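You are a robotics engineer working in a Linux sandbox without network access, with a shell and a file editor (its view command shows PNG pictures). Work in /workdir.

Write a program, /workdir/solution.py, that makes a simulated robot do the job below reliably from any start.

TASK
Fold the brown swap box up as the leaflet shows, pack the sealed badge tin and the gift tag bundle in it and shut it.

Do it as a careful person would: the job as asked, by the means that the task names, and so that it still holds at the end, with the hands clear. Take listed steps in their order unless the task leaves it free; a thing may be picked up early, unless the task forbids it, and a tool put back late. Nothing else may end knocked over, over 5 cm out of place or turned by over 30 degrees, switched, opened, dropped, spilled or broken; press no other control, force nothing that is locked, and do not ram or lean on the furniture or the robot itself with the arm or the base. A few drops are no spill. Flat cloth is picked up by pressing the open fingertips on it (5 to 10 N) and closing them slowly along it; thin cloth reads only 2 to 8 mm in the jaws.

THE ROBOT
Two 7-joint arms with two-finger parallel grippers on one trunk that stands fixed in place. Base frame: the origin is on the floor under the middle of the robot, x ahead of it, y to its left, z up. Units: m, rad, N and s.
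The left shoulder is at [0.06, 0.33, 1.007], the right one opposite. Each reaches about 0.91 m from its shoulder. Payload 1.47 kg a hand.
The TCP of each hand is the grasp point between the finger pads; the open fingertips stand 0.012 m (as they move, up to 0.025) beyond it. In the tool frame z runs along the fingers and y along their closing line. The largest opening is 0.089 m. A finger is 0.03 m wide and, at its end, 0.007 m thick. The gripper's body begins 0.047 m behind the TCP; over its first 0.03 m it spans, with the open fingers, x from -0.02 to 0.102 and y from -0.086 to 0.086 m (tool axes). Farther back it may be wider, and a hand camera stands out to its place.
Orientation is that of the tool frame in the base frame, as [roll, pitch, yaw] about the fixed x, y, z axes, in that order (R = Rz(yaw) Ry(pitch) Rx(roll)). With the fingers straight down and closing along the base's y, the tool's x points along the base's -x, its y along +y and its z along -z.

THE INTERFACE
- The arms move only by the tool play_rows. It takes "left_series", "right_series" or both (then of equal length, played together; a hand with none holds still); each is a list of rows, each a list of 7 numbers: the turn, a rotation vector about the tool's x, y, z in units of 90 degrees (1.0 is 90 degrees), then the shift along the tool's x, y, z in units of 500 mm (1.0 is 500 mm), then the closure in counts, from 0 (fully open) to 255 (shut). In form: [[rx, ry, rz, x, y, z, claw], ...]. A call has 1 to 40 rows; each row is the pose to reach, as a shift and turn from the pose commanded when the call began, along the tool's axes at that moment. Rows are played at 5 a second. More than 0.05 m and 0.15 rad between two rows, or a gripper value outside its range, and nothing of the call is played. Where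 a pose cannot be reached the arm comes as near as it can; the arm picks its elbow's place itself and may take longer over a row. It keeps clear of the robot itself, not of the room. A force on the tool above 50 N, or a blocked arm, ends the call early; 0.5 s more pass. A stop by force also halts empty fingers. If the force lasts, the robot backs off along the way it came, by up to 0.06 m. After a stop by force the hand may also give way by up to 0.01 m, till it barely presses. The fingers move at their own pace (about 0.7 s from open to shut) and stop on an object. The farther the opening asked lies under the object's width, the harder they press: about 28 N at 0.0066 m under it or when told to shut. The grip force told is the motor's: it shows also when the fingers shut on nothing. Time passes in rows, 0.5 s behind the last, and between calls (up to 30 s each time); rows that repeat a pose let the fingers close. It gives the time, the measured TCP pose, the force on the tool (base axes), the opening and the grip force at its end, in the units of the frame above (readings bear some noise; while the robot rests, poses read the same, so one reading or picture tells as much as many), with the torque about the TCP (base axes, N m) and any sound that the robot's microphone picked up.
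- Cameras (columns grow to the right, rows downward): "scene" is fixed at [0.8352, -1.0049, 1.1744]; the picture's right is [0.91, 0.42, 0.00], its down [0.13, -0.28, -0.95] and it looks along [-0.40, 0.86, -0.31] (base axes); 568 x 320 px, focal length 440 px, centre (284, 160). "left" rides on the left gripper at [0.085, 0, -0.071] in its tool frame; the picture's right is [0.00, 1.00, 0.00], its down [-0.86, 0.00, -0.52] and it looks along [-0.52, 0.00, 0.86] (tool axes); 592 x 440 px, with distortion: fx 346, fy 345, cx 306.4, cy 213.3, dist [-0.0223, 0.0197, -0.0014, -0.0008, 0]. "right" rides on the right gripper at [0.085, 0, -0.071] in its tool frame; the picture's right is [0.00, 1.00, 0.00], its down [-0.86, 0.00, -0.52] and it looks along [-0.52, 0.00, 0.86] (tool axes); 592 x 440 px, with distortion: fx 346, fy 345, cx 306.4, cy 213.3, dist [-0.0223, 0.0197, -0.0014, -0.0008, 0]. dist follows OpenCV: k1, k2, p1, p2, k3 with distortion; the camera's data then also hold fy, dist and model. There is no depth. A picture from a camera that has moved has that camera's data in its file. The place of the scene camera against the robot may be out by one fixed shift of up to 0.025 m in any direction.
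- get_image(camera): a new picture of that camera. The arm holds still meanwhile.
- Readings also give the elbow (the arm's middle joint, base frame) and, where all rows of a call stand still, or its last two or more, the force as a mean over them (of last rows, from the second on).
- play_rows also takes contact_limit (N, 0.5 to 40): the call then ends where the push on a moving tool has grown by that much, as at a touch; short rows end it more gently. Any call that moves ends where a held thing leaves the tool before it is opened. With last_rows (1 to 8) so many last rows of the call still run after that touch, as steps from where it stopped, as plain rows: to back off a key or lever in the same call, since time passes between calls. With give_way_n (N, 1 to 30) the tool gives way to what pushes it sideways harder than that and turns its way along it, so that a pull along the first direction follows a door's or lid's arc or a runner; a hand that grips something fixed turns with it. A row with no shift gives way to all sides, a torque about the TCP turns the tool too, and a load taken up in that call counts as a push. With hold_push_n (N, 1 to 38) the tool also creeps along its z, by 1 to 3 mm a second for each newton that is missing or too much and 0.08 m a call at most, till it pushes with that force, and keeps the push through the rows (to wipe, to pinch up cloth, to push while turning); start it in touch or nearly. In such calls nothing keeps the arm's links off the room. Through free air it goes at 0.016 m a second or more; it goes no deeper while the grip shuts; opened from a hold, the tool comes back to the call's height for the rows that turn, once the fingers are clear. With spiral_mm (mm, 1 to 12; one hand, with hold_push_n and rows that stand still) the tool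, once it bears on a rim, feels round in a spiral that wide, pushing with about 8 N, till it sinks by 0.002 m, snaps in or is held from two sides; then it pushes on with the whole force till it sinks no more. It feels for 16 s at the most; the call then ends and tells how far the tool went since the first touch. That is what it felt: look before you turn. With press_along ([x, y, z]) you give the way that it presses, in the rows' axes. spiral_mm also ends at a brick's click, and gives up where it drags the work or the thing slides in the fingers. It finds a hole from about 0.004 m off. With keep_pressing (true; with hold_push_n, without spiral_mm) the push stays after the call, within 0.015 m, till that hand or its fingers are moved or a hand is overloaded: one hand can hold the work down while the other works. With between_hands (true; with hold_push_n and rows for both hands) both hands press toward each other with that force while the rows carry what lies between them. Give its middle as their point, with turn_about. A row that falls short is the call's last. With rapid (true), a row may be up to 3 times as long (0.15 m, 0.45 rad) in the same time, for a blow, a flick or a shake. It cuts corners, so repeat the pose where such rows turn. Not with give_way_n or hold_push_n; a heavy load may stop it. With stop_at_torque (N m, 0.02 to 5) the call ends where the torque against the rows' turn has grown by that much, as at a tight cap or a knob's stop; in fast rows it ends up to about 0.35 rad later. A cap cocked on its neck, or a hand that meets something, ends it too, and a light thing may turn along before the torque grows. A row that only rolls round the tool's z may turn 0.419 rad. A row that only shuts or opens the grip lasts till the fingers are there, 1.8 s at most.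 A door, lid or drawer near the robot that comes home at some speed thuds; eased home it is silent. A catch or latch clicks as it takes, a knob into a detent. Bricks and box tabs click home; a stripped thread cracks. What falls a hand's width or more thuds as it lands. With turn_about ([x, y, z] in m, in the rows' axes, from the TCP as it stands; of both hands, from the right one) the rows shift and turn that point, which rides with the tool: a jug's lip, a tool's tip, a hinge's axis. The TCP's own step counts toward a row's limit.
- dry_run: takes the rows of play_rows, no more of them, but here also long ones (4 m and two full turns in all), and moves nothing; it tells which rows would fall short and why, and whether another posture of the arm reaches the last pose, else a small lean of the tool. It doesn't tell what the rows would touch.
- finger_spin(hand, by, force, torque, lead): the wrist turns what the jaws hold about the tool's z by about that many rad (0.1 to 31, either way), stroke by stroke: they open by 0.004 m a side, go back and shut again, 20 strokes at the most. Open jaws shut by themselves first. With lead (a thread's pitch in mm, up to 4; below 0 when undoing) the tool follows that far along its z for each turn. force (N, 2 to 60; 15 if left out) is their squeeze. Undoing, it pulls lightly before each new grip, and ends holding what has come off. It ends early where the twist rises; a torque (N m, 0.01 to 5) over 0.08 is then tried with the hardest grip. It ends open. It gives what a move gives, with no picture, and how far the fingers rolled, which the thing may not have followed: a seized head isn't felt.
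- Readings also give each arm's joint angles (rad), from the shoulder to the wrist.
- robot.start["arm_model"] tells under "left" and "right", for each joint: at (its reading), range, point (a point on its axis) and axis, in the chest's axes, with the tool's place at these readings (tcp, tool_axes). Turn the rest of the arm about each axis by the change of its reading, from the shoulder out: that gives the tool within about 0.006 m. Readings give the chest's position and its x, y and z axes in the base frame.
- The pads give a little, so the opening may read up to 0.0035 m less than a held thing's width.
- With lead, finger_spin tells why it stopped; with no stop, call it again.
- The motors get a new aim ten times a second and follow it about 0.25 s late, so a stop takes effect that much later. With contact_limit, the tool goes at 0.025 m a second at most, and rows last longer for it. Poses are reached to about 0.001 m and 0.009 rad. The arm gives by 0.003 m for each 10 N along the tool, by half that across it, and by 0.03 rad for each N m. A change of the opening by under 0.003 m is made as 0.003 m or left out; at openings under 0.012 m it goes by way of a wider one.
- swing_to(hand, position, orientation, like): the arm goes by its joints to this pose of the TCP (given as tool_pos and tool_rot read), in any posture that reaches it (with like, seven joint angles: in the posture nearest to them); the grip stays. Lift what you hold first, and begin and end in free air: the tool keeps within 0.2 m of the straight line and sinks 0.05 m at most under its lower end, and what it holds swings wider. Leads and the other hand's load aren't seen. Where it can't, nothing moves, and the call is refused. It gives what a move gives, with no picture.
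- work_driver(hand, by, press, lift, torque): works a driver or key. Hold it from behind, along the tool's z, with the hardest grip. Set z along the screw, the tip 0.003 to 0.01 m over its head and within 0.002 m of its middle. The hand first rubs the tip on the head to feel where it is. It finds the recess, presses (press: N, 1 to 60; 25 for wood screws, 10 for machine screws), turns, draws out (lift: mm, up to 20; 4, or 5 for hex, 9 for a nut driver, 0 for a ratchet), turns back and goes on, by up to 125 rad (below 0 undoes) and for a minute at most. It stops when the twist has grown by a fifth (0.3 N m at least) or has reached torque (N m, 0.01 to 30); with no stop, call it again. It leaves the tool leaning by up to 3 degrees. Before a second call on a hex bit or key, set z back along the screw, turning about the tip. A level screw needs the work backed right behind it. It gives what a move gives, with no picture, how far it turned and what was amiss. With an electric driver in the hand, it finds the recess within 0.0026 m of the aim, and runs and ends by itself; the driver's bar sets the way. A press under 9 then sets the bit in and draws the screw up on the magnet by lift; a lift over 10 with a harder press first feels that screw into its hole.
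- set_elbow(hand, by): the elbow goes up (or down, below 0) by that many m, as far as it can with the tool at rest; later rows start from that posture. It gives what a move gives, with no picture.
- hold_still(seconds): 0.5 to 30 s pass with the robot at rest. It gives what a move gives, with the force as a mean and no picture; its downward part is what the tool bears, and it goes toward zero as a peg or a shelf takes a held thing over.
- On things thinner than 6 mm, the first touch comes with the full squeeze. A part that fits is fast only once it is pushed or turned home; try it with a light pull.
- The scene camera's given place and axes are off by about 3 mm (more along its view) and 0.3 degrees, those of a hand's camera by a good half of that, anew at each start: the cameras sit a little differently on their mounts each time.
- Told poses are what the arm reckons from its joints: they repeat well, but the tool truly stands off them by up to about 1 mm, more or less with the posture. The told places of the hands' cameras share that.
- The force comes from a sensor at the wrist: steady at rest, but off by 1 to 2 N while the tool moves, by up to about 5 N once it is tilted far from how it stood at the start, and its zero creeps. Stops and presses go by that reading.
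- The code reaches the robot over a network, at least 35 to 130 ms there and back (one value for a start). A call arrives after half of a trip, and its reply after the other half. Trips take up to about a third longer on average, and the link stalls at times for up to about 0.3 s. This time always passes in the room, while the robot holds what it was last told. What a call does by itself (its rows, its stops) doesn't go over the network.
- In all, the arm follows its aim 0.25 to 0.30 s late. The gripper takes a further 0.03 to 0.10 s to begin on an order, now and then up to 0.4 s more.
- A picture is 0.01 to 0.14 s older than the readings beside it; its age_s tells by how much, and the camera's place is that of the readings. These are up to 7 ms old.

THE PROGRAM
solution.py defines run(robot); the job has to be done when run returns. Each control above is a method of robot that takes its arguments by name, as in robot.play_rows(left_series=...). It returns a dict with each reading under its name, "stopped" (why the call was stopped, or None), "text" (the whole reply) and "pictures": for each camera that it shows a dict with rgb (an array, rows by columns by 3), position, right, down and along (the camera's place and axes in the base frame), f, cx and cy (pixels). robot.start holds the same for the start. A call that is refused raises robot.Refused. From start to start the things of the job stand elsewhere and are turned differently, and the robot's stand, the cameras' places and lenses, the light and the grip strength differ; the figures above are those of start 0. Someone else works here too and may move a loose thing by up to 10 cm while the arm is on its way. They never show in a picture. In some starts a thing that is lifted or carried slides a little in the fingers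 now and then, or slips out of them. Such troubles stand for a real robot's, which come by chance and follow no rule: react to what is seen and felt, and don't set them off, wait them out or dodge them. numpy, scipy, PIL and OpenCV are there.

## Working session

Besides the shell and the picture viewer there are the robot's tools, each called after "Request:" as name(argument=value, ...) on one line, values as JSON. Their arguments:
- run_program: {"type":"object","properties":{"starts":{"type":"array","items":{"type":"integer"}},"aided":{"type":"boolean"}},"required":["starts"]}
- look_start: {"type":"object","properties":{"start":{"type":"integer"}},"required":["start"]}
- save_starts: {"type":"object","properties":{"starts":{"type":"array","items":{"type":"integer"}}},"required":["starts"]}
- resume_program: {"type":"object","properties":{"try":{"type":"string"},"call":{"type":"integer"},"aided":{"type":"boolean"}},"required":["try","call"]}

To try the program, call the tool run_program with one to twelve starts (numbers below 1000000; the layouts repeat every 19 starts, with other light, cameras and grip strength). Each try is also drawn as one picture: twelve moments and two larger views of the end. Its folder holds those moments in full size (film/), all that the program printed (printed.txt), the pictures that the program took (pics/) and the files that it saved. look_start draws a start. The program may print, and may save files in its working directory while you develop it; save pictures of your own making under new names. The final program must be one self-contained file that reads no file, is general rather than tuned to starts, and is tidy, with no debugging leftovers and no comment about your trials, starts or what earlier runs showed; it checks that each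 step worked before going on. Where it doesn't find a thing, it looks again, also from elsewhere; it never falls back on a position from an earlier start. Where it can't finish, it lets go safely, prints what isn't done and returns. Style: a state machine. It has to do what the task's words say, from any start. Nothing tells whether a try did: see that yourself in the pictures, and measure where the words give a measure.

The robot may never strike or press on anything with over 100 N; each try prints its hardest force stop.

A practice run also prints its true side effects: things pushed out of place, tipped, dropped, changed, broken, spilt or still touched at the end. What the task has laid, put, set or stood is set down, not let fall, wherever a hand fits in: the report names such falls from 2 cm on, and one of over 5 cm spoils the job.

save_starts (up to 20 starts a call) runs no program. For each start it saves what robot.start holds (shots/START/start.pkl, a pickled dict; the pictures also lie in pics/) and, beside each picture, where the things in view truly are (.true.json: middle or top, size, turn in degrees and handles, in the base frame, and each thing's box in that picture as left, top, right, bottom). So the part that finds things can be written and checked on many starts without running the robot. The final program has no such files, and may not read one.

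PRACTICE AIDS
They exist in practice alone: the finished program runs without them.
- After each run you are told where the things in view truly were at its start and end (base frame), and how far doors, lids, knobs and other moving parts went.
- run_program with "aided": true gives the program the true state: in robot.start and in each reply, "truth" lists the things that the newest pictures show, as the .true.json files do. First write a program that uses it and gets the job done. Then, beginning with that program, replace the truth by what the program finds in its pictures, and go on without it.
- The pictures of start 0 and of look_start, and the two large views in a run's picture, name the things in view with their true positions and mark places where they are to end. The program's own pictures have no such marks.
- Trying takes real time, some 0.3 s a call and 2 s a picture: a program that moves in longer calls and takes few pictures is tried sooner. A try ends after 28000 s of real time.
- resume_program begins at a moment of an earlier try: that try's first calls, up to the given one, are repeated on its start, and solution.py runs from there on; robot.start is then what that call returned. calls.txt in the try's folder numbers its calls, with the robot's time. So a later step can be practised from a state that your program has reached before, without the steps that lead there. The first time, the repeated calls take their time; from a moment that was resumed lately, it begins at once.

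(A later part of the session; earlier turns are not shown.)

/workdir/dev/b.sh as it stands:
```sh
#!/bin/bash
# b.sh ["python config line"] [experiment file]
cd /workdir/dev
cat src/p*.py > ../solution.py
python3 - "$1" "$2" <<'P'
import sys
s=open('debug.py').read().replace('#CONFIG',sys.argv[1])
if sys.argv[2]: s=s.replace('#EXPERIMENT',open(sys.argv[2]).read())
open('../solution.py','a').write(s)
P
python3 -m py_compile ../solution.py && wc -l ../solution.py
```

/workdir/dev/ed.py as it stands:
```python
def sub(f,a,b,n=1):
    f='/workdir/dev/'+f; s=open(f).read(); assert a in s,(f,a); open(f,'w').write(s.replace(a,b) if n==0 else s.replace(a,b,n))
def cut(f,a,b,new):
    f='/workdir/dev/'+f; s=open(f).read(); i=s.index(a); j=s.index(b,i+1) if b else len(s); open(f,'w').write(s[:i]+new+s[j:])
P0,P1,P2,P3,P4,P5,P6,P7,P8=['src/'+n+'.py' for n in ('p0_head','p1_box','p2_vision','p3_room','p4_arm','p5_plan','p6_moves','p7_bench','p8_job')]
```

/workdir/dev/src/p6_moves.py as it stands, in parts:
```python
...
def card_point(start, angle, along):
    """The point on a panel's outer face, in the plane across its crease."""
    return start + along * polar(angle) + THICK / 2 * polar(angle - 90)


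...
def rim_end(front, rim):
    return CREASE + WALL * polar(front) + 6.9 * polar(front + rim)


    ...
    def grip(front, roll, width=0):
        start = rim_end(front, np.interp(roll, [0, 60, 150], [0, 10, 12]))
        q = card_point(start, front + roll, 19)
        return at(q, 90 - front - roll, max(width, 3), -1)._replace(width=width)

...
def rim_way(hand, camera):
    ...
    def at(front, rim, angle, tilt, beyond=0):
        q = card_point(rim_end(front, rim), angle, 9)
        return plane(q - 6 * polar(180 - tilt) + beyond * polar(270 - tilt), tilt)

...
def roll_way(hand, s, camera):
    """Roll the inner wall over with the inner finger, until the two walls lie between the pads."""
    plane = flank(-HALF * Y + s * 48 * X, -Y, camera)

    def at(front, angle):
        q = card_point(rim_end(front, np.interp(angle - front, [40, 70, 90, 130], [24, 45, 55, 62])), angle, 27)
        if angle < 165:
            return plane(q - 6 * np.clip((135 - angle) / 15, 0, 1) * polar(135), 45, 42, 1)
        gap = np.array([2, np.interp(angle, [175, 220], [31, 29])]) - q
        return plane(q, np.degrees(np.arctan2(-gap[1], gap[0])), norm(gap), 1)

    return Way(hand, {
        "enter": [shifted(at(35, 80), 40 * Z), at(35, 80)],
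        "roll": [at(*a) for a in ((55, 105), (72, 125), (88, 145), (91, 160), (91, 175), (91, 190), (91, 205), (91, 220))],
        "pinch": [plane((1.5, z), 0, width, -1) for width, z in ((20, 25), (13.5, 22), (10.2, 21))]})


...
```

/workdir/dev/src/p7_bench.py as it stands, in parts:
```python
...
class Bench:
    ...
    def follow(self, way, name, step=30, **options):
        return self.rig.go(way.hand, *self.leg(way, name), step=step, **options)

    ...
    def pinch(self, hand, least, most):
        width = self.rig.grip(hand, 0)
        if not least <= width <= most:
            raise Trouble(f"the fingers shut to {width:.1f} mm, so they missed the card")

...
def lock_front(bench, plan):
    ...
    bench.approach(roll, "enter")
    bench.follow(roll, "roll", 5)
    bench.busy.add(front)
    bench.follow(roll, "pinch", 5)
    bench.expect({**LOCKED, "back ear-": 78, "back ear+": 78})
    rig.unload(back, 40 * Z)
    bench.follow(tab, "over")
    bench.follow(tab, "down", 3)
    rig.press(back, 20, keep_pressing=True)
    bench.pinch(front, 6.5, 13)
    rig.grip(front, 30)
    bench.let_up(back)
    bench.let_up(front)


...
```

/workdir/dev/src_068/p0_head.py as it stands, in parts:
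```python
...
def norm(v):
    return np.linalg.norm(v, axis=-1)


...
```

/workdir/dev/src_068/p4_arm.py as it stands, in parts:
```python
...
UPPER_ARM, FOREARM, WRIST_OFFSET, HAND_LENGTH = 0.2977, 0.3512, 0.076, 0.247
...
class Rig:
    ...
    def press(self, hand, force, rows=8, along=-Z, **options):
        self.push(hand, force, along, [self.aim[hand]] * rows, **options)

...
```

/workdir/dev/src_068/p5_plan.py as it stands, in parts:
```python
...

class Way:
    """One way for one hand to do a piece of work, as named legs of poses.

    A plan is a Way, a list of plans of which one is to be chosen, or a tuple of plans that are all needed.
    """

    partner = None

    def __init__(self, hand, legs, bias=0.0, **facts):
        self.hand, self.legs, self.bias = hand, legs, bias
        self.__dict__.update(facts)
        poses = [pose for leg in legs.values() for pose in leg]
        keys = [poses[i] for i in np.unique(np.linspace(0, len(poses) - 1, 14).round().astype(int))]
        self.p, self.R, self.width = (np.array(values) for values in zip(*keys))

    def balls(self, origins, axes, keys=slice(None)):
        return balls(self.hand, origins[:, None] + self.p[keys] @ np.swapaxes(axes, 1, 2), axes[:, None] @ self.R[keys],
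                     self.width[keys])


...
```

```bash
cd /workdir/runs; for s in 10 2 9 0; do echo "--- $s"; grep -n "roll the inner" 069_start$s/log.txt | cut -c1-60 | tr '\n' ' '; echo; done; awk '/== roll the inner/{f=1} /== raise the back/{f=0} f' 069_start0/log.txt | cut -c1-150; echo; awk '/== roll the inner/{f=1} /== raise the back/{f=0} f' 069_start2/log.txt | cut -c1-150
```

```text
--- 10
47:[244] == roll the inner wall in  t=525 63:The try to roll the inner wall in did not hold. 64:[288] == roll the inner wall in  t=618 79:The try to roll the inner wall in did not hold. 80:[332] == roll the inner wall in  t=712 
--- 2
59:[291] == roll the inner wall in  t=624 tin err(-5,-0) til 
--- 9
63:[376] == roll the inner wall in  t=740 78:The try to roll the inner wall in did not hold. 79:[418] == roll the inner wall in  t=823 
--- 0
38:[226] == roll the inner wall in  t=460 53:The try to roll the inner wall in did not hold. 54:[269] == roll the inner wall in  t=550 tags err(2,5) tilt 69:The try to roll the inner wall in did not hold. 70:[312] == roll the inner wall in  t=643 tags err(2,5) tilt 
[226] == roll the inner wall in  t=460
[231]     l down [0, 1, 4] S-=88 S+=86 FE-=82 FE+=80 BE-=88 BE+=92 FW=35
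[232]     press 10 dz -3.4 Fz 7 S-=92 S+=92 FE-=88 FE+=88
[234]   see r35 m=0.97 err(1.5,1.4,-0.0) FE- 81/88 FE+ 73/88
[239]     r raise [2, -4, 3] FW=90 WT=4 IW=37 off(2,1,-0)
[240]     r bend [-1, -3, 13] WT=45 IW=61
[241]     r leave [2, -1, 2] FW=51 WT=20 IW=35
[245]   see r36 m=0.85 err(1.6,1.3,0.1) FE- 81/90 FE+ 74/90 FW 50/51 IW 22/35
[250]     r roll [-1, -2, 4] FW=91 WT=45 IW=78
[251]     r pinch [-4, -3, 12] BE+=95 WT=41 IW=127
[253]     l over [-1, 1, 0] BE-=78 BE+=78
[254]     l down [-4, 2, 8] WT=44
[255]     press 20 dz 2.6 Fz 19 WT=49 IW=124
[256]     pinch 9.7 WT=52
[269]   see l37+r38 m=0.84 err(1.8,0.2,0.0) FE- 90/75 FE+ 90/75 FW 49/52 WT 86/27 IW 64/73
The try to roll the inner wall in did not hold.
[269] == roll the inner wall in  t=550 tags err(2,5) tilt 0
[274]     l down [-1, 1, 4] S+=88 BE-=89 BE+=91 FW=50 WT=27 IW=73
[275]     press 10 dz -2.2 Fz 9 S+=92
[277]   see r40 m=0.94 err(2.3,1.4,0.1) FW 42/50 WT 86/27 IW 64/73
[282]     r raise [2, -1, 3] FW=57 IW=78 off(2,1,0)
[283]     r bend [-4, -4, 11] WT=32 IW=92 off(2,1,0)
[284]     r leave [2, -1, 2] FW=51 WT=27 IW=74 off(2,1,0)
[288]   see r41 m=1.00 err(2.0,1.8,0.1) FW 51/51 IW 76/74
[293]     r roll [1, -2, 2] BE-=92 BE+=94 FW=89 WT=34 IW=95
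[294]     r pinch [-1, -2, 8] WT=42 IW=127
[296]     l over [-1, 1, 1] S-=88 S+=88 BE-=78 BE+=78 WT=49 IW=123 off(1,2,-0)
[297]     l down [-3, 1, 6] off(1,2,-0)
[298]     press 20 dz 1.4 Fz 19 WT=61 IW=118 off(1,3,-0)
[299]     pinch 9.7 off(1,3,-1)
[312]   see l42+r43 m=0.92 err(1.7,0.5,0.2) FE- 90/78 FE+ 90/78 FW 50/52 WT 86/34 IW 10/70
The try to roll the inner wall in did not hold.
[312] == roll the inner wall in  t=643 tags err(2,5) tilt 0
[318]     l down [0, 1, 4] BE-=87 BE+=91 FW=50 WT=34 IW=70
[319]     press 10 dz -1.9 Fz 9 S-=92 S+=92
[321]   see r45 m=0.96 err(2.0,1.1,0.4) WT 86/34 IW 14/70
[326]     r raise [2, -1, 2] IW=74 off(2,1,0)
[327]     r bend [-4, -4, 11] FW=54 WT=39 IW=85 off(2,1,0)
[328]     r leave [2, -1, 2] WT=36 IW=75 off(2,1,0)
[332]   see r46 m=0.82 err(1.6,2.2,0.2) FW 54/52 WT 24/36 IW 27/75
[337]     r roll [1, -2, 1] FW=90 WT=41 IW=87
[338]     r pinch [-1, -1, 6] BE+=95 WT=53 IW=121
[340]     l over [-1, 1, 0] BE-=78 BE+=78
[342]    * heard: click, click
[342]     press 20 dz -0.2 Fz 20 S-=89 S+=89 WT=80 IW=99
[343]     pinch 9.7 
[356]   see l47+r48 m=0.96 err(1.4,0.5,0.2) FW 90/89 IW 94/98
[356] == press the tabs home  t=734 tags err(2,8) tilt 0 tin err(-6,1) tilt 0
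[362]     press 26 dz -1.7 Fz 25 FE-=91 WT=85 IW=94
[370]   see r50+l51 m=0.98 err(1.2,0.8,0.1)
[370]   slide (0.576,-0.078,345) -> (0.555,-0.065,0)
[377]     pinch 2.9 
[387]   see l53+r54 m=0.98 err(1.6,0.4,0.1)

[291] == roll the inner wall in  t=624 tin err(-5,-0) tilt 0
[294]    agreement 0.89
[296]     l down [0, 0, 4] S-=84 S+=82 FE+=77 BE-=88 BE+=89 FW=38
[297]     press 10 dz -6.1 Fz 6 S-=92 S+=91 FE-=88 FE+=87 FW=35
[299]   see r45 m=0.99 err(0.2,0.2,0.2) FE- 71/88 FE+ 71/88
[304]     r raise [0, -1, -1] FE+=90 FW=90 IW=31
[305]     r bend [-1, -3, 13] WT=56 IW=48
[306]     r leave [-1, 0, 0] FW=51 WT=26 IW=33
[310]   see r46 m=0.99 err(-0.2,0.6,-0.1) FE- 71/90 FE+ 71/90 FW 52/51 IW 32/33
[315]     r roll [-1, -2, 3] FW=91 WT=57 IW=66
[316]     r pinch [-2, -3, 7] BE+=92 IW=120
[318]     l over [0, 0, 0] S-=89 BE-=78 BE+=77
[320]     press 20 dz -1.4 Fz 20 WT=79 IW=101
[321]     pinch 9.6 
[322]    * heard: click, click
[334]   see l47+r48 m=0.83 err(0.5,-0.6,0.1) FW 94/89 IW 94/98
[334] == press the tabs home  t=716 tin err(-5,-0) tilt 0
[339]     r down [0, 0, 0] IW=98
[340]     press 26 dz -1.2 Fz 27 FE-=91 WT=86 IW=93 off(-1,-2,0)
[348]   see r50+l51 m=0.90 err(1.0,-0.5,0.1)
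[348]   transfer tags right tilt 0 cost 4.6 [0.476 0.162] 336 -> [ 0.635 -0.25 ] 0
[363]     done tin err(-5,-0) tilt 0
[370]   see r54+l55 m=0.82 err(1.1,-0.8,0.1)
[370]   slide (0.594,-0.019,-22) -> (0.615,-0.005,0)
[377]     pinch 2.8 
[387]   see l57+r58 m=0.80 err(0.4,-1.3,0.4)
```

```bash
cd /workdir/runs; grep -v "^\[[0-9]*\]     [lr] " 069_start9/log.txt | grep -v "  see .*m=0.9[0-9] err([^)]*)$" | cut -c1-150 | awk 'NR<=22 || NR>=52' | head -75; echo; grep -B7 "did not hold" 069_start2/log.txt | cut -c1-150
```

```text
[14] survey m=0.99 (0.412,-0.349,241) [1.1 0.6]
[14]   transfer tags left tilt 0 cost 2.2 [ 0.469 -0.158] 110 -> [ 0.56  -0.075] 0
Trying to fold the left side up: the fingers missed the tags
[22] == recover 
[31]   transfer tags right tilt 0 cost 2.0 [ 0.534 -0.173] 286 -> [ 0.585 -0.1  ] 0
[45]     done
[52]   transfer tin right tilt 0 cost 4.8 [ 0.676 -0.509] 306 -> [ 0.385 -0.6  ] 0
[67]     done tin err(-4,0) tilt 0
[75]   drag (0.412,-0.349,241) -> (0.435,-0.305,236)
[96] == fold the left side up  t=190
Trying to fold the left side up: the finger slid off the card's edge
[116] == recover S-=6 off(-15,-1,3)
[129]   see l22+r23 m=0.98 err(0.7,0.7,-0.1) S- 6/6
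[129] == fold the left side up  t=251
Trying to fold the left side up: the finger slid off the card's edge
[149] == recover S-=33 off(-12,-1,2)
[162]   see l26+r27 m=0.97 err(0.5,0.5,-0.3) S- 36/33
[162] == fold the left side up  t=311
[188]   see l30+r31 m=0.96 err(-0.1,0.8,0.1) S- 73/71
[188] == fold the right side up  t=367 tags err(1,-5) tilt 0
[209]     edge S+=25
[213]   see r34 m=1.00 err(0.5,1.1,-0.0)
[460]   see l65+r66 m=0.94 err(-0.7,0.1,-0.2) FW 90/90 WT 86/70 IW 94/109
[460] == press the tabs home  t=904 tin err(4,-6) tilt 0
[467]    * heard: click, click
[467]     press 26 dz -2.2 Fz 26 WT=84 IW=96 off(1,-2,-0)
[475]   slide (0.517,-0.207,186) -> (0.585,-0.110,166)
[483]     pinch 3.2 
[493] == raise the back wall  t=977 tin err(2,-4) tilt 0
[501]    !! stopped in row 1 (left hand): the held thing left the tool; the commanded pose is now the measured one
[502]     pinch 9.6 WT=80 IW=100
[536]   see l75+r76 m=0.97 err(-0.6,0.5,0.4) WT 86/78 BW 35/35 LID -0/-0
[536]   slide (0.586,-0.111,166) -> (0.555,-0.110,152)
[544]     pinch 2.8 
[554]   see l78+r79 m=0.95 err(-0.4,0.6,0.2) WT 86/78
[554] == fold the left wing  t=1089 tin err(2,-4) tilt 0
[554]     cost 89 2r:fold{table: 87}
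[562]     pinch 9.2 
[564]   see r81 m=0.95 err(-0.9,1.6,-0.1) WT 86/78 IW 94/102
[570]     pinch 3.2 off(-1,3,-0)
[576]   see r82 m=0.95 err(-1.2,1.9,0.0) WT 86/78 IW 94/103
[580]    !! stopped in row 4 (right hand): the force on the tool passed its limit at 50 N (the readings are from after the stop); the commanded pose i
Trying to fold the left wing: stopped in row 4 (right hand): the force on the tool passed its limit at 50 N (the readings are from after the stop); th
[580] == recover LID=-0 off(-1,2,-0)
[594]   see l83+r84 m=0.98 err(-0.1,0.8,0.1) BE- 94/87 WT 86/76 IW 94/103 W- 53/57
[594]   slide (0.557,-0.109,152) -> (0.585,-0.110,152)
[602]     pinch 2.8 
[612]   see l86+r87 m=0.96 err(-0.8,0.5,0.3) BE- 95/87 WT 86/76 IW 94/103 W- 50/57
[612]   slide (0.586,-0.110,152) -> (0.585,-0.110,152)
[620]     pinch 2.8 
[630]   see l89+r90 m=0.96 err(-0.6,0.5,0.1) BE- 96/87 WT 86/76 IW 94/103 W- 49/57
[630]   slide (0.587,-0.110,152) -> (0.585,-0.110,152)
[638]     pinch 2.8 
[648]   see l92+r93 m=0.98 err(-0.3,0.1,0.6) BE- 97/87 WT 86/76 IW 94/103 W- 49/57
[648] == fold the left wing  t=1261 tin err(2,-4) tilt 0
[648]     cost 115 2r:fold{roll: 96, room: 19}
[656]     pinch 9.2 
[658]   see r95 m=0.97 err(-0.9,1.6,0.1) BE- 97/86 WT 86/76 IW 94/104
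[665]     pinch 5.6 off(-3,0,2)
[678]   see l96+r97 m=0.98 err(-0.6,0.1,0.5) BE- 98/86 WT 86/74 IW 94/105 W- 93/94
[678] == fold the right wing  t=1322 tin err(2,-4) tilt 0
[686]     pinch 9.2 off(-0,-2,-0)
[688]   see r99 m=0.97 err(-0.5,1.3,-0.1) BE- 98/86 WT 86/74 IW 94/106
[694]     pinch 2.8 
[700]   see r100 m=0.94 err(-0.4,1.4,0.4) BE- 98/87 WT 86/74 IW 94/106
[707]     pinch 8.0 off(2,1,-2)
[720]   see l101+r102 m=0.93 err(-0.5,0.0,0.6) BE- 99/87 WT 86/72 IW 94/106 W+ 96/91
[720] == fold the flap  t=1405 tin err(2,-4) tilt 0
[728]     pinch 9.2 WT=66 IW=114 off(-0,-2,0)
[730]   see r104 m=0.93 err(-1.2,1.2,0.2) BE- 100/86 WT 86/66 IW 94/114
[736]     pinch 3.2 
[750]   see l105+r106 m=0.45 err(-0.6,32.1,0.2) S- 89/80 S+ 90/80 FE- 90/81 FE+ 90/80 BE- 100/86 FW 90/55 WT 86/42 IW 94/67 FL 48/48
Trying to fold the flap: the box does not look as it should
[750] == recover S-=80 S+=80 FE-=81 FE+=80 FW=55 WT=42 IW=67 off(-1,32,0)
[755]   see r107+l108 m=0.45 err(-0.7,31.9,0.3) S- 89/80 S+ 90/80 FE- 90/81 FE+ 90/80 BE- 100/86 FW 90/55 WT 86/42 IW 94/67 FL 48/48

[104]     r return [0, 1, -1] S+=71 FE+=-1 BE+=-1
[115]   see l18+r19 m=0.98 err(0.0,-1.0,0.1) S+ 72/71
[115] == fold the front ears in  t=245
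[124]   see r21 m=0.96 err(0.5,-0.9,0.2)
[129]     r sweep [0, 0, -1] S-=67 FE-=73
[135]     r sweep [0, 0, -1] S+=67 FE+=73
[147]   see l22+r23 m=0.98 err(0.1,-0.7,0.0) FE- 30/73 FE+ 73/73
The try to fold the front ears in did not hold.
--
[196]     r down [0, 0, 0] S-=72
[199]   see l32 m=0.99 err(-1.4,1.5,-0.0)
[204]     l sweep [0, 0, 0] S-=66 BE-=75 off(-2,1,-0)
[205]     l leave [0, 0, 0] off(-2,1,-0)
[210]     l sweep [0, 0, 0] S+=64 BE+=77 off(-2,1,-0)
[211]     l leave [0, 0, 0] off(-2,1,-0)
[222]   see l33+r34 m=0.84 err(-0.5,1.0,0.4) BE- 40/75 BE+ 78/77
The try to fold the back ears in did not hold.
```

```bash
cd /workdir/dev
python3 - <<'E'
exec(open('ed.py').read())
sub(P5,"""        keys = [poses[i] for i in np.unique(np.linspace(0, len(poses) - 1, 14).round().astype(int))]
        self.p, self.R, self.width = (np.array(values) for values in zip(*keys))
""","""        p, R, width = (np.array(values) for values in zip(*poses))
        keys = spread(np.c_[p, p - HAND_LENGTH * R[..., 2], 0.1 * R[..., 0]], 14)
        self.p, self.R, self.width = p[keys], R[keys], width[keys]
""")
sub(P5,"class Way:","""def spread(points, count):
    \"\"\"The indices, in order, of the last point and of those that lie farthest apart.\"\"\"
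    chosen = {len(points) - 1}
    distance = norm(points - points[-1])
    while len(chosen) < count and distance.max() > 0.004:
        chosen.add(distance.argmax())
        distance = np.minimum(distance, norm(points - points[distance.argmax()]))
    return sorted(chosen)


class Way:""")
sub(P6,"q = card_point(rim_end(front, rim), angle, 9)\n        return plane(q - 6","q = card_point(rim_end(front, rim), angle, 7.5)\n        return plane(q - 6")
sub(P6,"""        "pinch": [plane((1.5, z), 0, width, -1) for width, z in ((20, 25), (13.5, 22), (10.2, 21))]})""",
"""        "pinch": [plane((1.5, z), 0, width, -1) for width, z in ((20, 25), (13.6, 21))],
        "tight": [plane((1.5, 21), 0, 10.2, -1)], "loose": [plane((1.5, 21), 0, 13.6, -1)]})""")
sub(P7,"""    rig.press(back, 20, keep_pressing=True)
    bench.pinch(front, 6.5, 13)
    rig.grip(front, 30)
""","""    rig.press(back, 28, keep_pressing=True)
    clicks = rig.clicks
    for _ in range(3):
        rig.press(back, 8, 5, keep_pressing=True)
        bench.follow(roll, "tight")
        rig.press(back, 28, keep_pressing=True)
        bench.follow(roll, "loose")
        if rig.clicks > clicks:
            break
    rig.grip(front, 30)
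""")
E
./b.sh "RESUME=('069_start0',226); ONCE=True; STEPS=1"; ls ../runs/069_start0/job_2[12]*
```

```text
2184 ../solution.py
../runs/069_start0/job_216.pkl
../runs/069_start0/job_226.pkl
```

Request:
resume_program(try="069_start0", call=226, aided=true)

```text
start 0: the program ran to its end; ended at 566 s after 56 calls; force stops 0; side effects: none; picture: runs/070_start0/film.png
truly, at the start (base frame, m): brown swap box middle [0.55, -0.074, 0.736], turned -10.0 degrees; sealed badge tin middle [0.772, -0.238, 0.743], turned 100.0 degrees; brown swap box inside top [0.55, -0.073, 0.738], turned -10.0 degrees; gift tag bundle middle [0.59, 0.212, 0.746], turned 131.0 degrees; brown swap box left lid wing middle [0.496, 0.132, 0.737], turned to 0.0 degrees (shut 90.0, open 0.0); brown swap box left back ear middle [0.47, 0.039, 0.736], turned to 0.0 degrees (shut 90.0, open 0.0); brown swap box lid middle [0.582, 0.114, 0.737], turned to 0.0 degrees (shut 90.0, open 0.0); brown swap box lid flap middle [0.598, 0.201, 0.736], turned to -0.0 degrees (shut 90.0, open 0.0); brown swap box back wall middle [0.566, 0.022, 0.736], turned to 0.0 degrees (shut 90.0, open 0.0); brown swap box left side middle [0.453, -0.058, 0.736], turned to 0.0 degrees (shut 90.0, open 0.0); tape measure case middle [0.354, -0.099, 0.771], turned -30.0 degrees; brown swap box right lid wing middle [0.67, 0.102, 0.737], turned to 0.0 degrees (shut 90.0, open 0.0); brown swap box right back ear middle [0.663, 0.005, 0.736], turned to 0.0 degrees (shut 90.0, open 0.0); brown swap box left front ear middle [0.436, -0.156, 0.736], turned to 0.0 degrees (shut 90.0, open 0.0); brown swap box right side middle [0.646, -0.091, 0.736], turned to -0.0 degrees (shut 90.0, open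 0.0); brown swap box front wall middle [0.533, -0.171, 0.736], turned to 0.0 degrees (shut 90.0, open 0.0)
truly, at the end (base frame, m): brown swap box middle [0.566, -0.078, 0.736], turned -15.0 degrees; sealed badge tin middle [0.772, -0.238, 0.743], turned 100.0 degrees; brown swap box inside top [0.567, -0.076, 0.738], turned -15.0 degrees; gift tag bundle middle [0.633, -0.374, 0.743], turned 180.0 degrees; brown swap box left side middle [0.487, -0.056, 0.757], turned to 74.6 degrees (shut 90.0, open 0.0); tape measure case middle [0.354, -0.099, 0.771], turned -30.0 degrees; brown swap box left front ear middle [0.491, -0.139, 0.764], turned to 77.3 degrees (shut 90.0, open 0.0); brown swap box inner wall middle [0.544, -0.159, 0.786], turned to 65.2 degrees (shut 90.0, open 0.0); brown swap box left back ear middle [0.53, 0.013, 0.763], turned to 78.0 degrees (shut 90.0, open 0.0); brown swap box wall top middle [0.539, -0.178, 0.773], turned to 38.1 degrees (shut 90.0, open 0.0); brown swap box front wall middle [0.543, -0.165, 0.753], turned to 51.0 degrees (shut 90.0, open 0.0); brown swap box right front ear middle [0.6, -0.169, 0.764], turned to 78.0 degrees (shut 90.0, open 0.0); brown swap box back wall middle [0.592, 0.017, 0.737], turned to 0.0 degrees (shut 90.0, open 0.0); brown swap box right back ear middle [0.644, -0.018, 0.764], turned to 77.9 degrees (shut 90.0, open 0.0); brown swap box right side middle [0.646, -0.099, 0.757], turned to 74.2 degrees (shut 90.0, open 0.0); brown swap box left lid wing middle [0.532, 0.133, 0.737], turned to 0.0 degrees (shut 90.0, open 0.0)
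truly, parts that move: brown swap box left lid wing turns from 90 (shut) to 0 (open) degrees: 0 at the start, 0 to 0 on the way, 0 at the end; brown swap box left back ear turns from 90 (shut) to 0 (open) degrees: 0 at the start, -15.2 to 90.3 on the way, 78 at the end; brown swap box lid turns from 90 (shut) to 0 (open) degrees: 0 at the start, -0.3 to 0 on the way, -0 at the end; brown swap box lid flap turns from 90 (shut) to 0 (open) degrees: -0 at the start, -0 to -0 on the way, 0 at the end; brown swap box back wall turns from 90 (shut) to 0 (open) degrees: 0 at the start, -1.2 to 0.3 on the way, 0 at the end; brown swap box left side turns from 90 (shut) to 0 (open) degrees: 0 at the start, 0 to 142.5 on the way, 74.6 at the end; brown swap box right lid wing turns from 90 (shut) to 0 (open) degrees: 0 at the start, 0 to 0 on the way, 0 at the end; brown swap box right back ear turns from 90 (shut) to 0 (open) degrees: 0 at the start, -6.3 to 95.6 on the way, 77.9 at the end
The try to roll the inner wall in did not hold.
```

```bash
cd /workdir/runs/070_start0; awk '$1>=238 && $1<=270' trace.txt | cut -c1-170; grep -v "^\[[0-9]*\]     [lrp]" log.txt | cut -c1-150
```

```text
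238 play  l[5,73,27] w66 F[0,0,10] R[1,-132,18] w0 F[2,-1,3]  
239 play  l[5,73,26] w66 F[0,1,10] R[1,-76,55] w0 F[2,-3,3] FE-=90 FE+=90 FW=90 WT=3 IW=34 
240 play  l[4,71,26] w66 F[0,1,10] R[3,-66,49] w0 F[-2,-4,15] BE-=90 BE+=95 WT=52 IW=49 @(564, -76, -16) 
241 play  l[4,71,26] w66 F[0,1,10] R[0,-127,51] w0 F[2,-1,2] FW=51 WT=23 IW=35 
242 play  l[4,71,26] w66 F[0,1,10] R[-15,-135,121] w0 F[2,-1,2]  
243 swin  l[4,71,26] w66 F[0,1,10] R[-115,-25,259] w0 F[1,0,2]  
244 play  l[4,71,26] w66 F[0,1,10] R[-122,-29,268] w89 F[1,0,2]  
246 swin  l[4,71,25] w66 F[0,1,10] R[40,-152,136] w89 F[2,-1,3]  
247 play  l[4,71,25] w66 F[0,1,10] R[40,-143,128] w42 F[2,-1,3]  
248 play  l[4,71,25] w66 F[-1,1,11] R[49,-139,80] w42 F[2,-1,3]  
249 play  l[4,71,25] w66 F[0,1,10] R[50,-140,40] w42 F[2,-1,3]  
250 play  l[4,71,25] w66 F[0,1,10] R[49,-62,32] w30 F[-1,-1,4] FW=91 WT=52 IW=73 
251 play  l[4,71,25] w66 F[0,1,10] R[50,-71,24] w14 F[0,-1,6] WT=50 IW=116 
252 play  L[2,71,58] w63 F[0,0,0] r[50,-71,24] w14 F[0,-1,5] S-=88 S+=88 BE-=78 BE+=78 
253 play  L[-51,-76,57] w0 F[-1,1,0] r[50,-71,23] w14 F[1,0,4]  
254 play  L[-50,-77,51] w0 F[-4,3,7] r[50,-71,23] w14 F[1,-1,4]  
255 play hold_pu=28 keep_pr=True L[-51,-78,48] w0 F[-13,7,28] r[49,-73,21] w14 F[2,-3,1] FW=89 WT=73 IW=99 
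256 play hold_pu=8 keep_pr=True L[-51,-76,49] w0 F[-5,3,7] r[49,-72,21] w14 F[2,-2,1]  
257 play  l[-51,-76,49] w0 F[-4,3,7] R[49,-73,21] w10 F[2,-2,2] WT=70 IW=107 
258 play hold_pu=28 keep_pr=True L[-50,-77,48] w0 F[-13,8,28] r[49,-73,21] w11 F[3,-2,1]  
259 play  l[-50,-77,48] w0 F[-12,7,28] R[47,-71,20] w14 F[1,-3,0]  
260 play hold_pu=8 keep_pr=True L[-50,-76,49] w0 F[-2,2,8] r[47,-71,21] w14 F[-1,-2,-1]  
261 play  l[-50,-76,50] w0 F[-2,2,8] R[48,-73,21] w10 F[1,0,0] IW=110 
262 play hold_pu=28 keep_pr=True L[-50,-77,50] w0 F[-2,2,2] r[47,-72,22] w13 F[0,0,0] IW=102 @(564, -78, -15) stopped in row 2 (right hand): the held 
263 play hold_pu=28 keep_pr=True L[-49,-77,48] w0 F[-12,7,29] r[48,-72,22] w12 F[2,-2,0] IW=104 
264 play  l[-49,-77,48] w0 F[-10,6,28] R[47,-71,22] w14 F[1,-3,0]  
265 play hold_pu=8 keep_pr=True L[-50,-77,49] w0 F[-1,0,7] r[46,-72,22] w14 F[0,-2,0]  
266 play  l[-50,-77,49] w0 F[-2,2,8] R[47,-73,22] w11 F[1,-2,0] IW=108 
267 play hold_pu=28 keep_pr=True L[-49,-78,50] w0 F[-2,2,4] r[46,-72,22] w11 F[1,-2,-1] IW=105 @(565, -76, -15) stopped in row 3 (right hand): the held 
268 play hold_pu=28 keep_pr=True L[-48,-80,48] w0 F[-12,9,29] r[45,-73,22] w12 F[2,-3,-1]  
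269 play  l[-48,-80,48] w0 F[-11,7,28] R[45,-71,22] w14 F[1,-3,0]  
270 play  l[-47,-83,48] w0 F[-9,3,27] R[45,-70,23] w30 F[0,-1,0]  
[226] == roll the inner wall in  t=0
[234]   see r35 m=0.98 err(1.5,1.3,-0.0) FE- 81/88 FE+ 73/88
[245]   see r36 m=0.85 err(1.2,1.3,0.3) FE- 81/90 FE+ 74/90 FW 50/51 IW 22/35
[262]    !! stopped in row 2 (right hand): the held thing left the tool; the commanded pose is now the measured one
[267]    !! stopped in row 3 (right hand): the held thing left the tool; the commanded pose is now the measured one
[282]   see l37+r38 m=0.84 err(1.9,0.9,0.0) FE- 90/77 FE+ 90/78 FW 50/51 WT 86/38 IW 64/65
The try to roll the inner wall in did not hold.
[282] stop S-=75 S+=74 FE-=77 FE+=78 FW=51 WT=38 IW=65 off(2,1,0)
```

```bash
cd /workdir/dev; python3 - <<'E'
exec(open('ed.py').read())
sub(P6,"""((20, 25), (13.6, 21))],
        "tight": [plane((1.5, 21), 0, 10.2, -1)], "loose": [plane((1.5, 21), 0, 13.6, -1)]})""",
"""((20, 25), (13.6, 17))],
        "tight": [plane((1.5, 17), 0, 10, -1)._replace(width=0)] * 3, "loose": [plane((1.5, 17), 0, 13.6, -1)] * 3})""")
sub(P7,"""        rig.press(back, 8, 5, keep_pressing=True)
        bench.follow(roll, "tight")
        rig.press(back, 28, keep_pressing=True)
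""","""        bench.follow(roll, "tight")
""")
E
./b.sh "RESUME=('069_start0',226); ONCE=True; STEPS=1"
```

```text
2182 ../solution.py
```

Request:
resume_program(try="069_start0", call=226, aided=true)

```text
start 0: the program ran to its end; ended at 552 s after 46 calls; force stops 0; side effects: none; picture: runs/071_start0/film.png
truly, at the start (base frame, m): brown swap box middle [0.55, -0.074, 0.736], turned -10.0 degrees; sealed badge tin middle [0.772, -0.238, 0.743], turned 100.0 degrees; brown swap box inside top [0.55, -0.073, 0.738], turned -10.0 degrees; gift tag bundle middle [0.59, 0.212, 0.746], turned 131.0 degrees; brown swap box left lid wing middle [0.496, 0.132, 0.737], turned to 0.0 degrees (shut 90.0, open 0.0); brown swap box left back ear middle [0.47, 0.039, 0.736], turned to 0.0 degrees (shut 90.0, open 0.0); brown swap box lid middle [0.582, 0.114, 0.737], turned to 0.0 degrees (shut 90.0, open 0.0); brown swap box lid flap middle [0.598, 0.201, 0.736], turned to -0.0 degrees (shut 90.0, open 0.0); brown swap box back wall middle [0.566, 0.022, 0.736], turned to 0.0 degrees (shut 90.0, open 0.0); brown swap box left side middle [0.453, -0.058, 0.736], turned to 0.0 degrees (shut 90.0, open 0.0); tape measure case middle [0.354, -0.099, 0.771], turned -30.0 degrees; brown swap box right lid wing middle [0.67, 0.102, 0.737], turned to 0.0 degrees (shut 90.0, open 0.0); brown swap box right back ear middle [0.663, 0.005, 0.736], turned to 0.0 degrees (shut 90.0, open 0.0); brown swap box left front ear middle [0.436, -0.156, 0.736], turned to 0.0 degrees (shut 90.0, open 0.0); brown swap box right side middle [0.646, -0.091, 0.736], turned to -0.0 degrees (shut 90.0, open 0.0); brown swap box front wall middle [0.533, -0.171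, 0.736], turned to 0.0 degrees (shut 90.0, open 0.0)
truly, at the end (base frame, m): brown swap box middle [0.563, -0.074, 0.737], turned -15.0 degrees; sealed badge tin middle [0.772, -0.238, 0.743], turned 100.0 degrees; brown swap box inside top [0.563, -0.072, 0.738], turned -15.0 degrees; gift tag bundle middle [0.633, -0.374, 0.743], turned 180.0 degrees; brown swap box left side middle [0.489, -0.054, 0.758], turned to 88.6 degrees (shut 90.0, open 0.0); tape measure case middle [0.354, -0.099, 0.771], turned -30.0 degrees; brown swap box wall top middle [0.544, -0.145, 0.78], turned to 81.7 degrees (shut 90.0, open 0.0); brown swap box left back ear middle [0.532, 0.016, 0.758], turned to 78.3 degrees (shut 90.0, open 0.0); brown swap box inner wall middle [0.545, -0.141, 0.759], turned to 97.2 degrees (shut 90.0, open 0.0); brown swap box front wall middle [0.543, -0.148, 0.758], turned to 89.4 degrees (shut 90.0, open 0.0); brown swap box back wall middle [0.588, 0.021, 0.737], turned to -0.0 degrees (shut 90.0, open 0.0); brown swap box right back ear middle [0.634, -0.012, 0.758], turned to 78.2 degrees (shut 90.0, open 0.0); brown swap box right side middle [0.637, -0.093, 0.758], turned to 88.6 degrees (shut 90.0, open 0.0); brown swap box left lid wing middle [0.528, 0.137, 0.737], turned to 0.0 degrees (shut 90.0, open 0.0); brown swap box lid middle [0.612, 0.111, 0.736], turned to 0.0 degrees (shut 90.0, open 0.0); brown swap box right lid wing middle [0.698, 0.091, 0.737], turned to 0.0 degrees (shut 90.0, open 0.0)
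truly, parts that move: brown swap box left lid wing turns from 90 (shut) to 0 (open) degrees: 0 at the start, 0 to 0 on the way, 0 at the end; brown swap box left back ear turns from 90 (shut) to 0 (open) degrees: 0 at the start, 0 to 94.2 on the way, 78.3 at the end; brown swap box lid turns from 90 (shut) to 0 (open) degrees: 0 at the start, -0.1 to 0 on the way, 0 at the end; brown swap box lid flap turns from 90 (shut) to 0 (open) degrees: -0 at the start, -0 to -0 on the way, -0 at the end; brown swap box back wall turns from 90 (shut) to 0 (open) degrees: 0 at the start, -1.4 to 0.9 on the way, -0 at the end; brown swap box left side turns from 90 (shut) to 0 (open) degrees: 0 at the start, 0 to 92.1 on the way, 88.6 at the end; brown swap box right lid wing turns from 90 (shut) to 0 (open) degrees: 0 at the start, 0 to 0 on the way, 0 at the end; brown swap box right back ear turns from 90 (shut) to 0 (open) degrees: 0 at the start, 0 to 98 on the way, 78.2 at the end
```

```bash
cd /workdir/runs/071_start0; awk '$1>=250 && $1<=266' trace.txt | cut -c1-170; grep -v "^\[[0-9]*\]     [lrp]" log.txt | cut -c1-150
```

```text
250 play  l[4,67,18] w66 F[2,0,7] R[49,-62,33] w30 F[-1,-1,4] FE-=90 BE+=98 FW=91 WT=44 IW=79 @(564, -72, -15) 
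251 play  l[5,67,18] w66 F[2,1,7] R[49,-71,20] w15 F[1,0,5] WT=40 IW=126 
252 play  L[3,68,51] w64 F[0,0,0] r[50,-71,19] w14 F[-1,0,4] S-=89 S+=89 BE-=78 BE+=78 
253 play  L[-49,-77,58] w0 F[-1,1,0] r[50,-71,18] w14 F[1,0,4]  
254 play  L[-48,-77,52] w0 F[-4,2,6] r[49,-71,18] w14 F[1,0,3]  
255 play hold_pu=28 keep_pr=True L[-48,-79,51] w0 F[-11,6,28] r[50,-72,18] w15 F[3,-2,1] WT=47 IW=122 
256 play  l[-48,-77,50] w0 F[-11,8,27] R[49,-74,17] w10 F[3,-2,1] WT=58 
257 play  l[-48,-77,48] w0 F[-10,7,26] R[47,-71,17] w14 F[0,-3,1] FW=89 WT=74 IW=97 @(564, -74, -15) 
258 play  l[-48,-76,48] w0 F[-10,8,27] R[47,-73,17] w10 F[1,-3,0] WT=72 IW=108 
259 play  l[-48,-76,48] w0 F[-10,6,26] R[47,-72,17] w14 F[1,-3,0] WT=81 IW=98 
260 play  l[-47,-78,48] w0 F[-8,3,27] R[47,-70,18] w30 F[0,0,0]  
261 play  L[-48,-76,69] w0 F[-1,1,0] r[49,-70,17] w30 F[0,0,0]  
262 play  R[48,-70,57] w30 F[0,0,0]  
263 play  R[36,-77,116] w30 F[0,0,0]  
264 swin  R[-157,-546,293] w30 F[0,0,0]  
265 play  R[-158,-546,305] w89 F[0,0,0]  
266 play  L[-60,-69,121] w0 F[-1,0,0]  
[226] == roll the inner wall in  t=0
[234]   see r35 m=0.95 err(1.4,0.7,0.0) FE- 81/88 FE+ 73/88
[245]   see r36 m=0.87 err(0.8,2.0,0.2) FE- 81/90 FE+ 74/90 BE+ 90/97 FW 50/51 IW 21/35
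[259]    * heard: click, click
[272]   see l37+r38 m=0.85 err(1.3,0.6,0.2) FW 90/89 IW 94/97
[272] stop 
```

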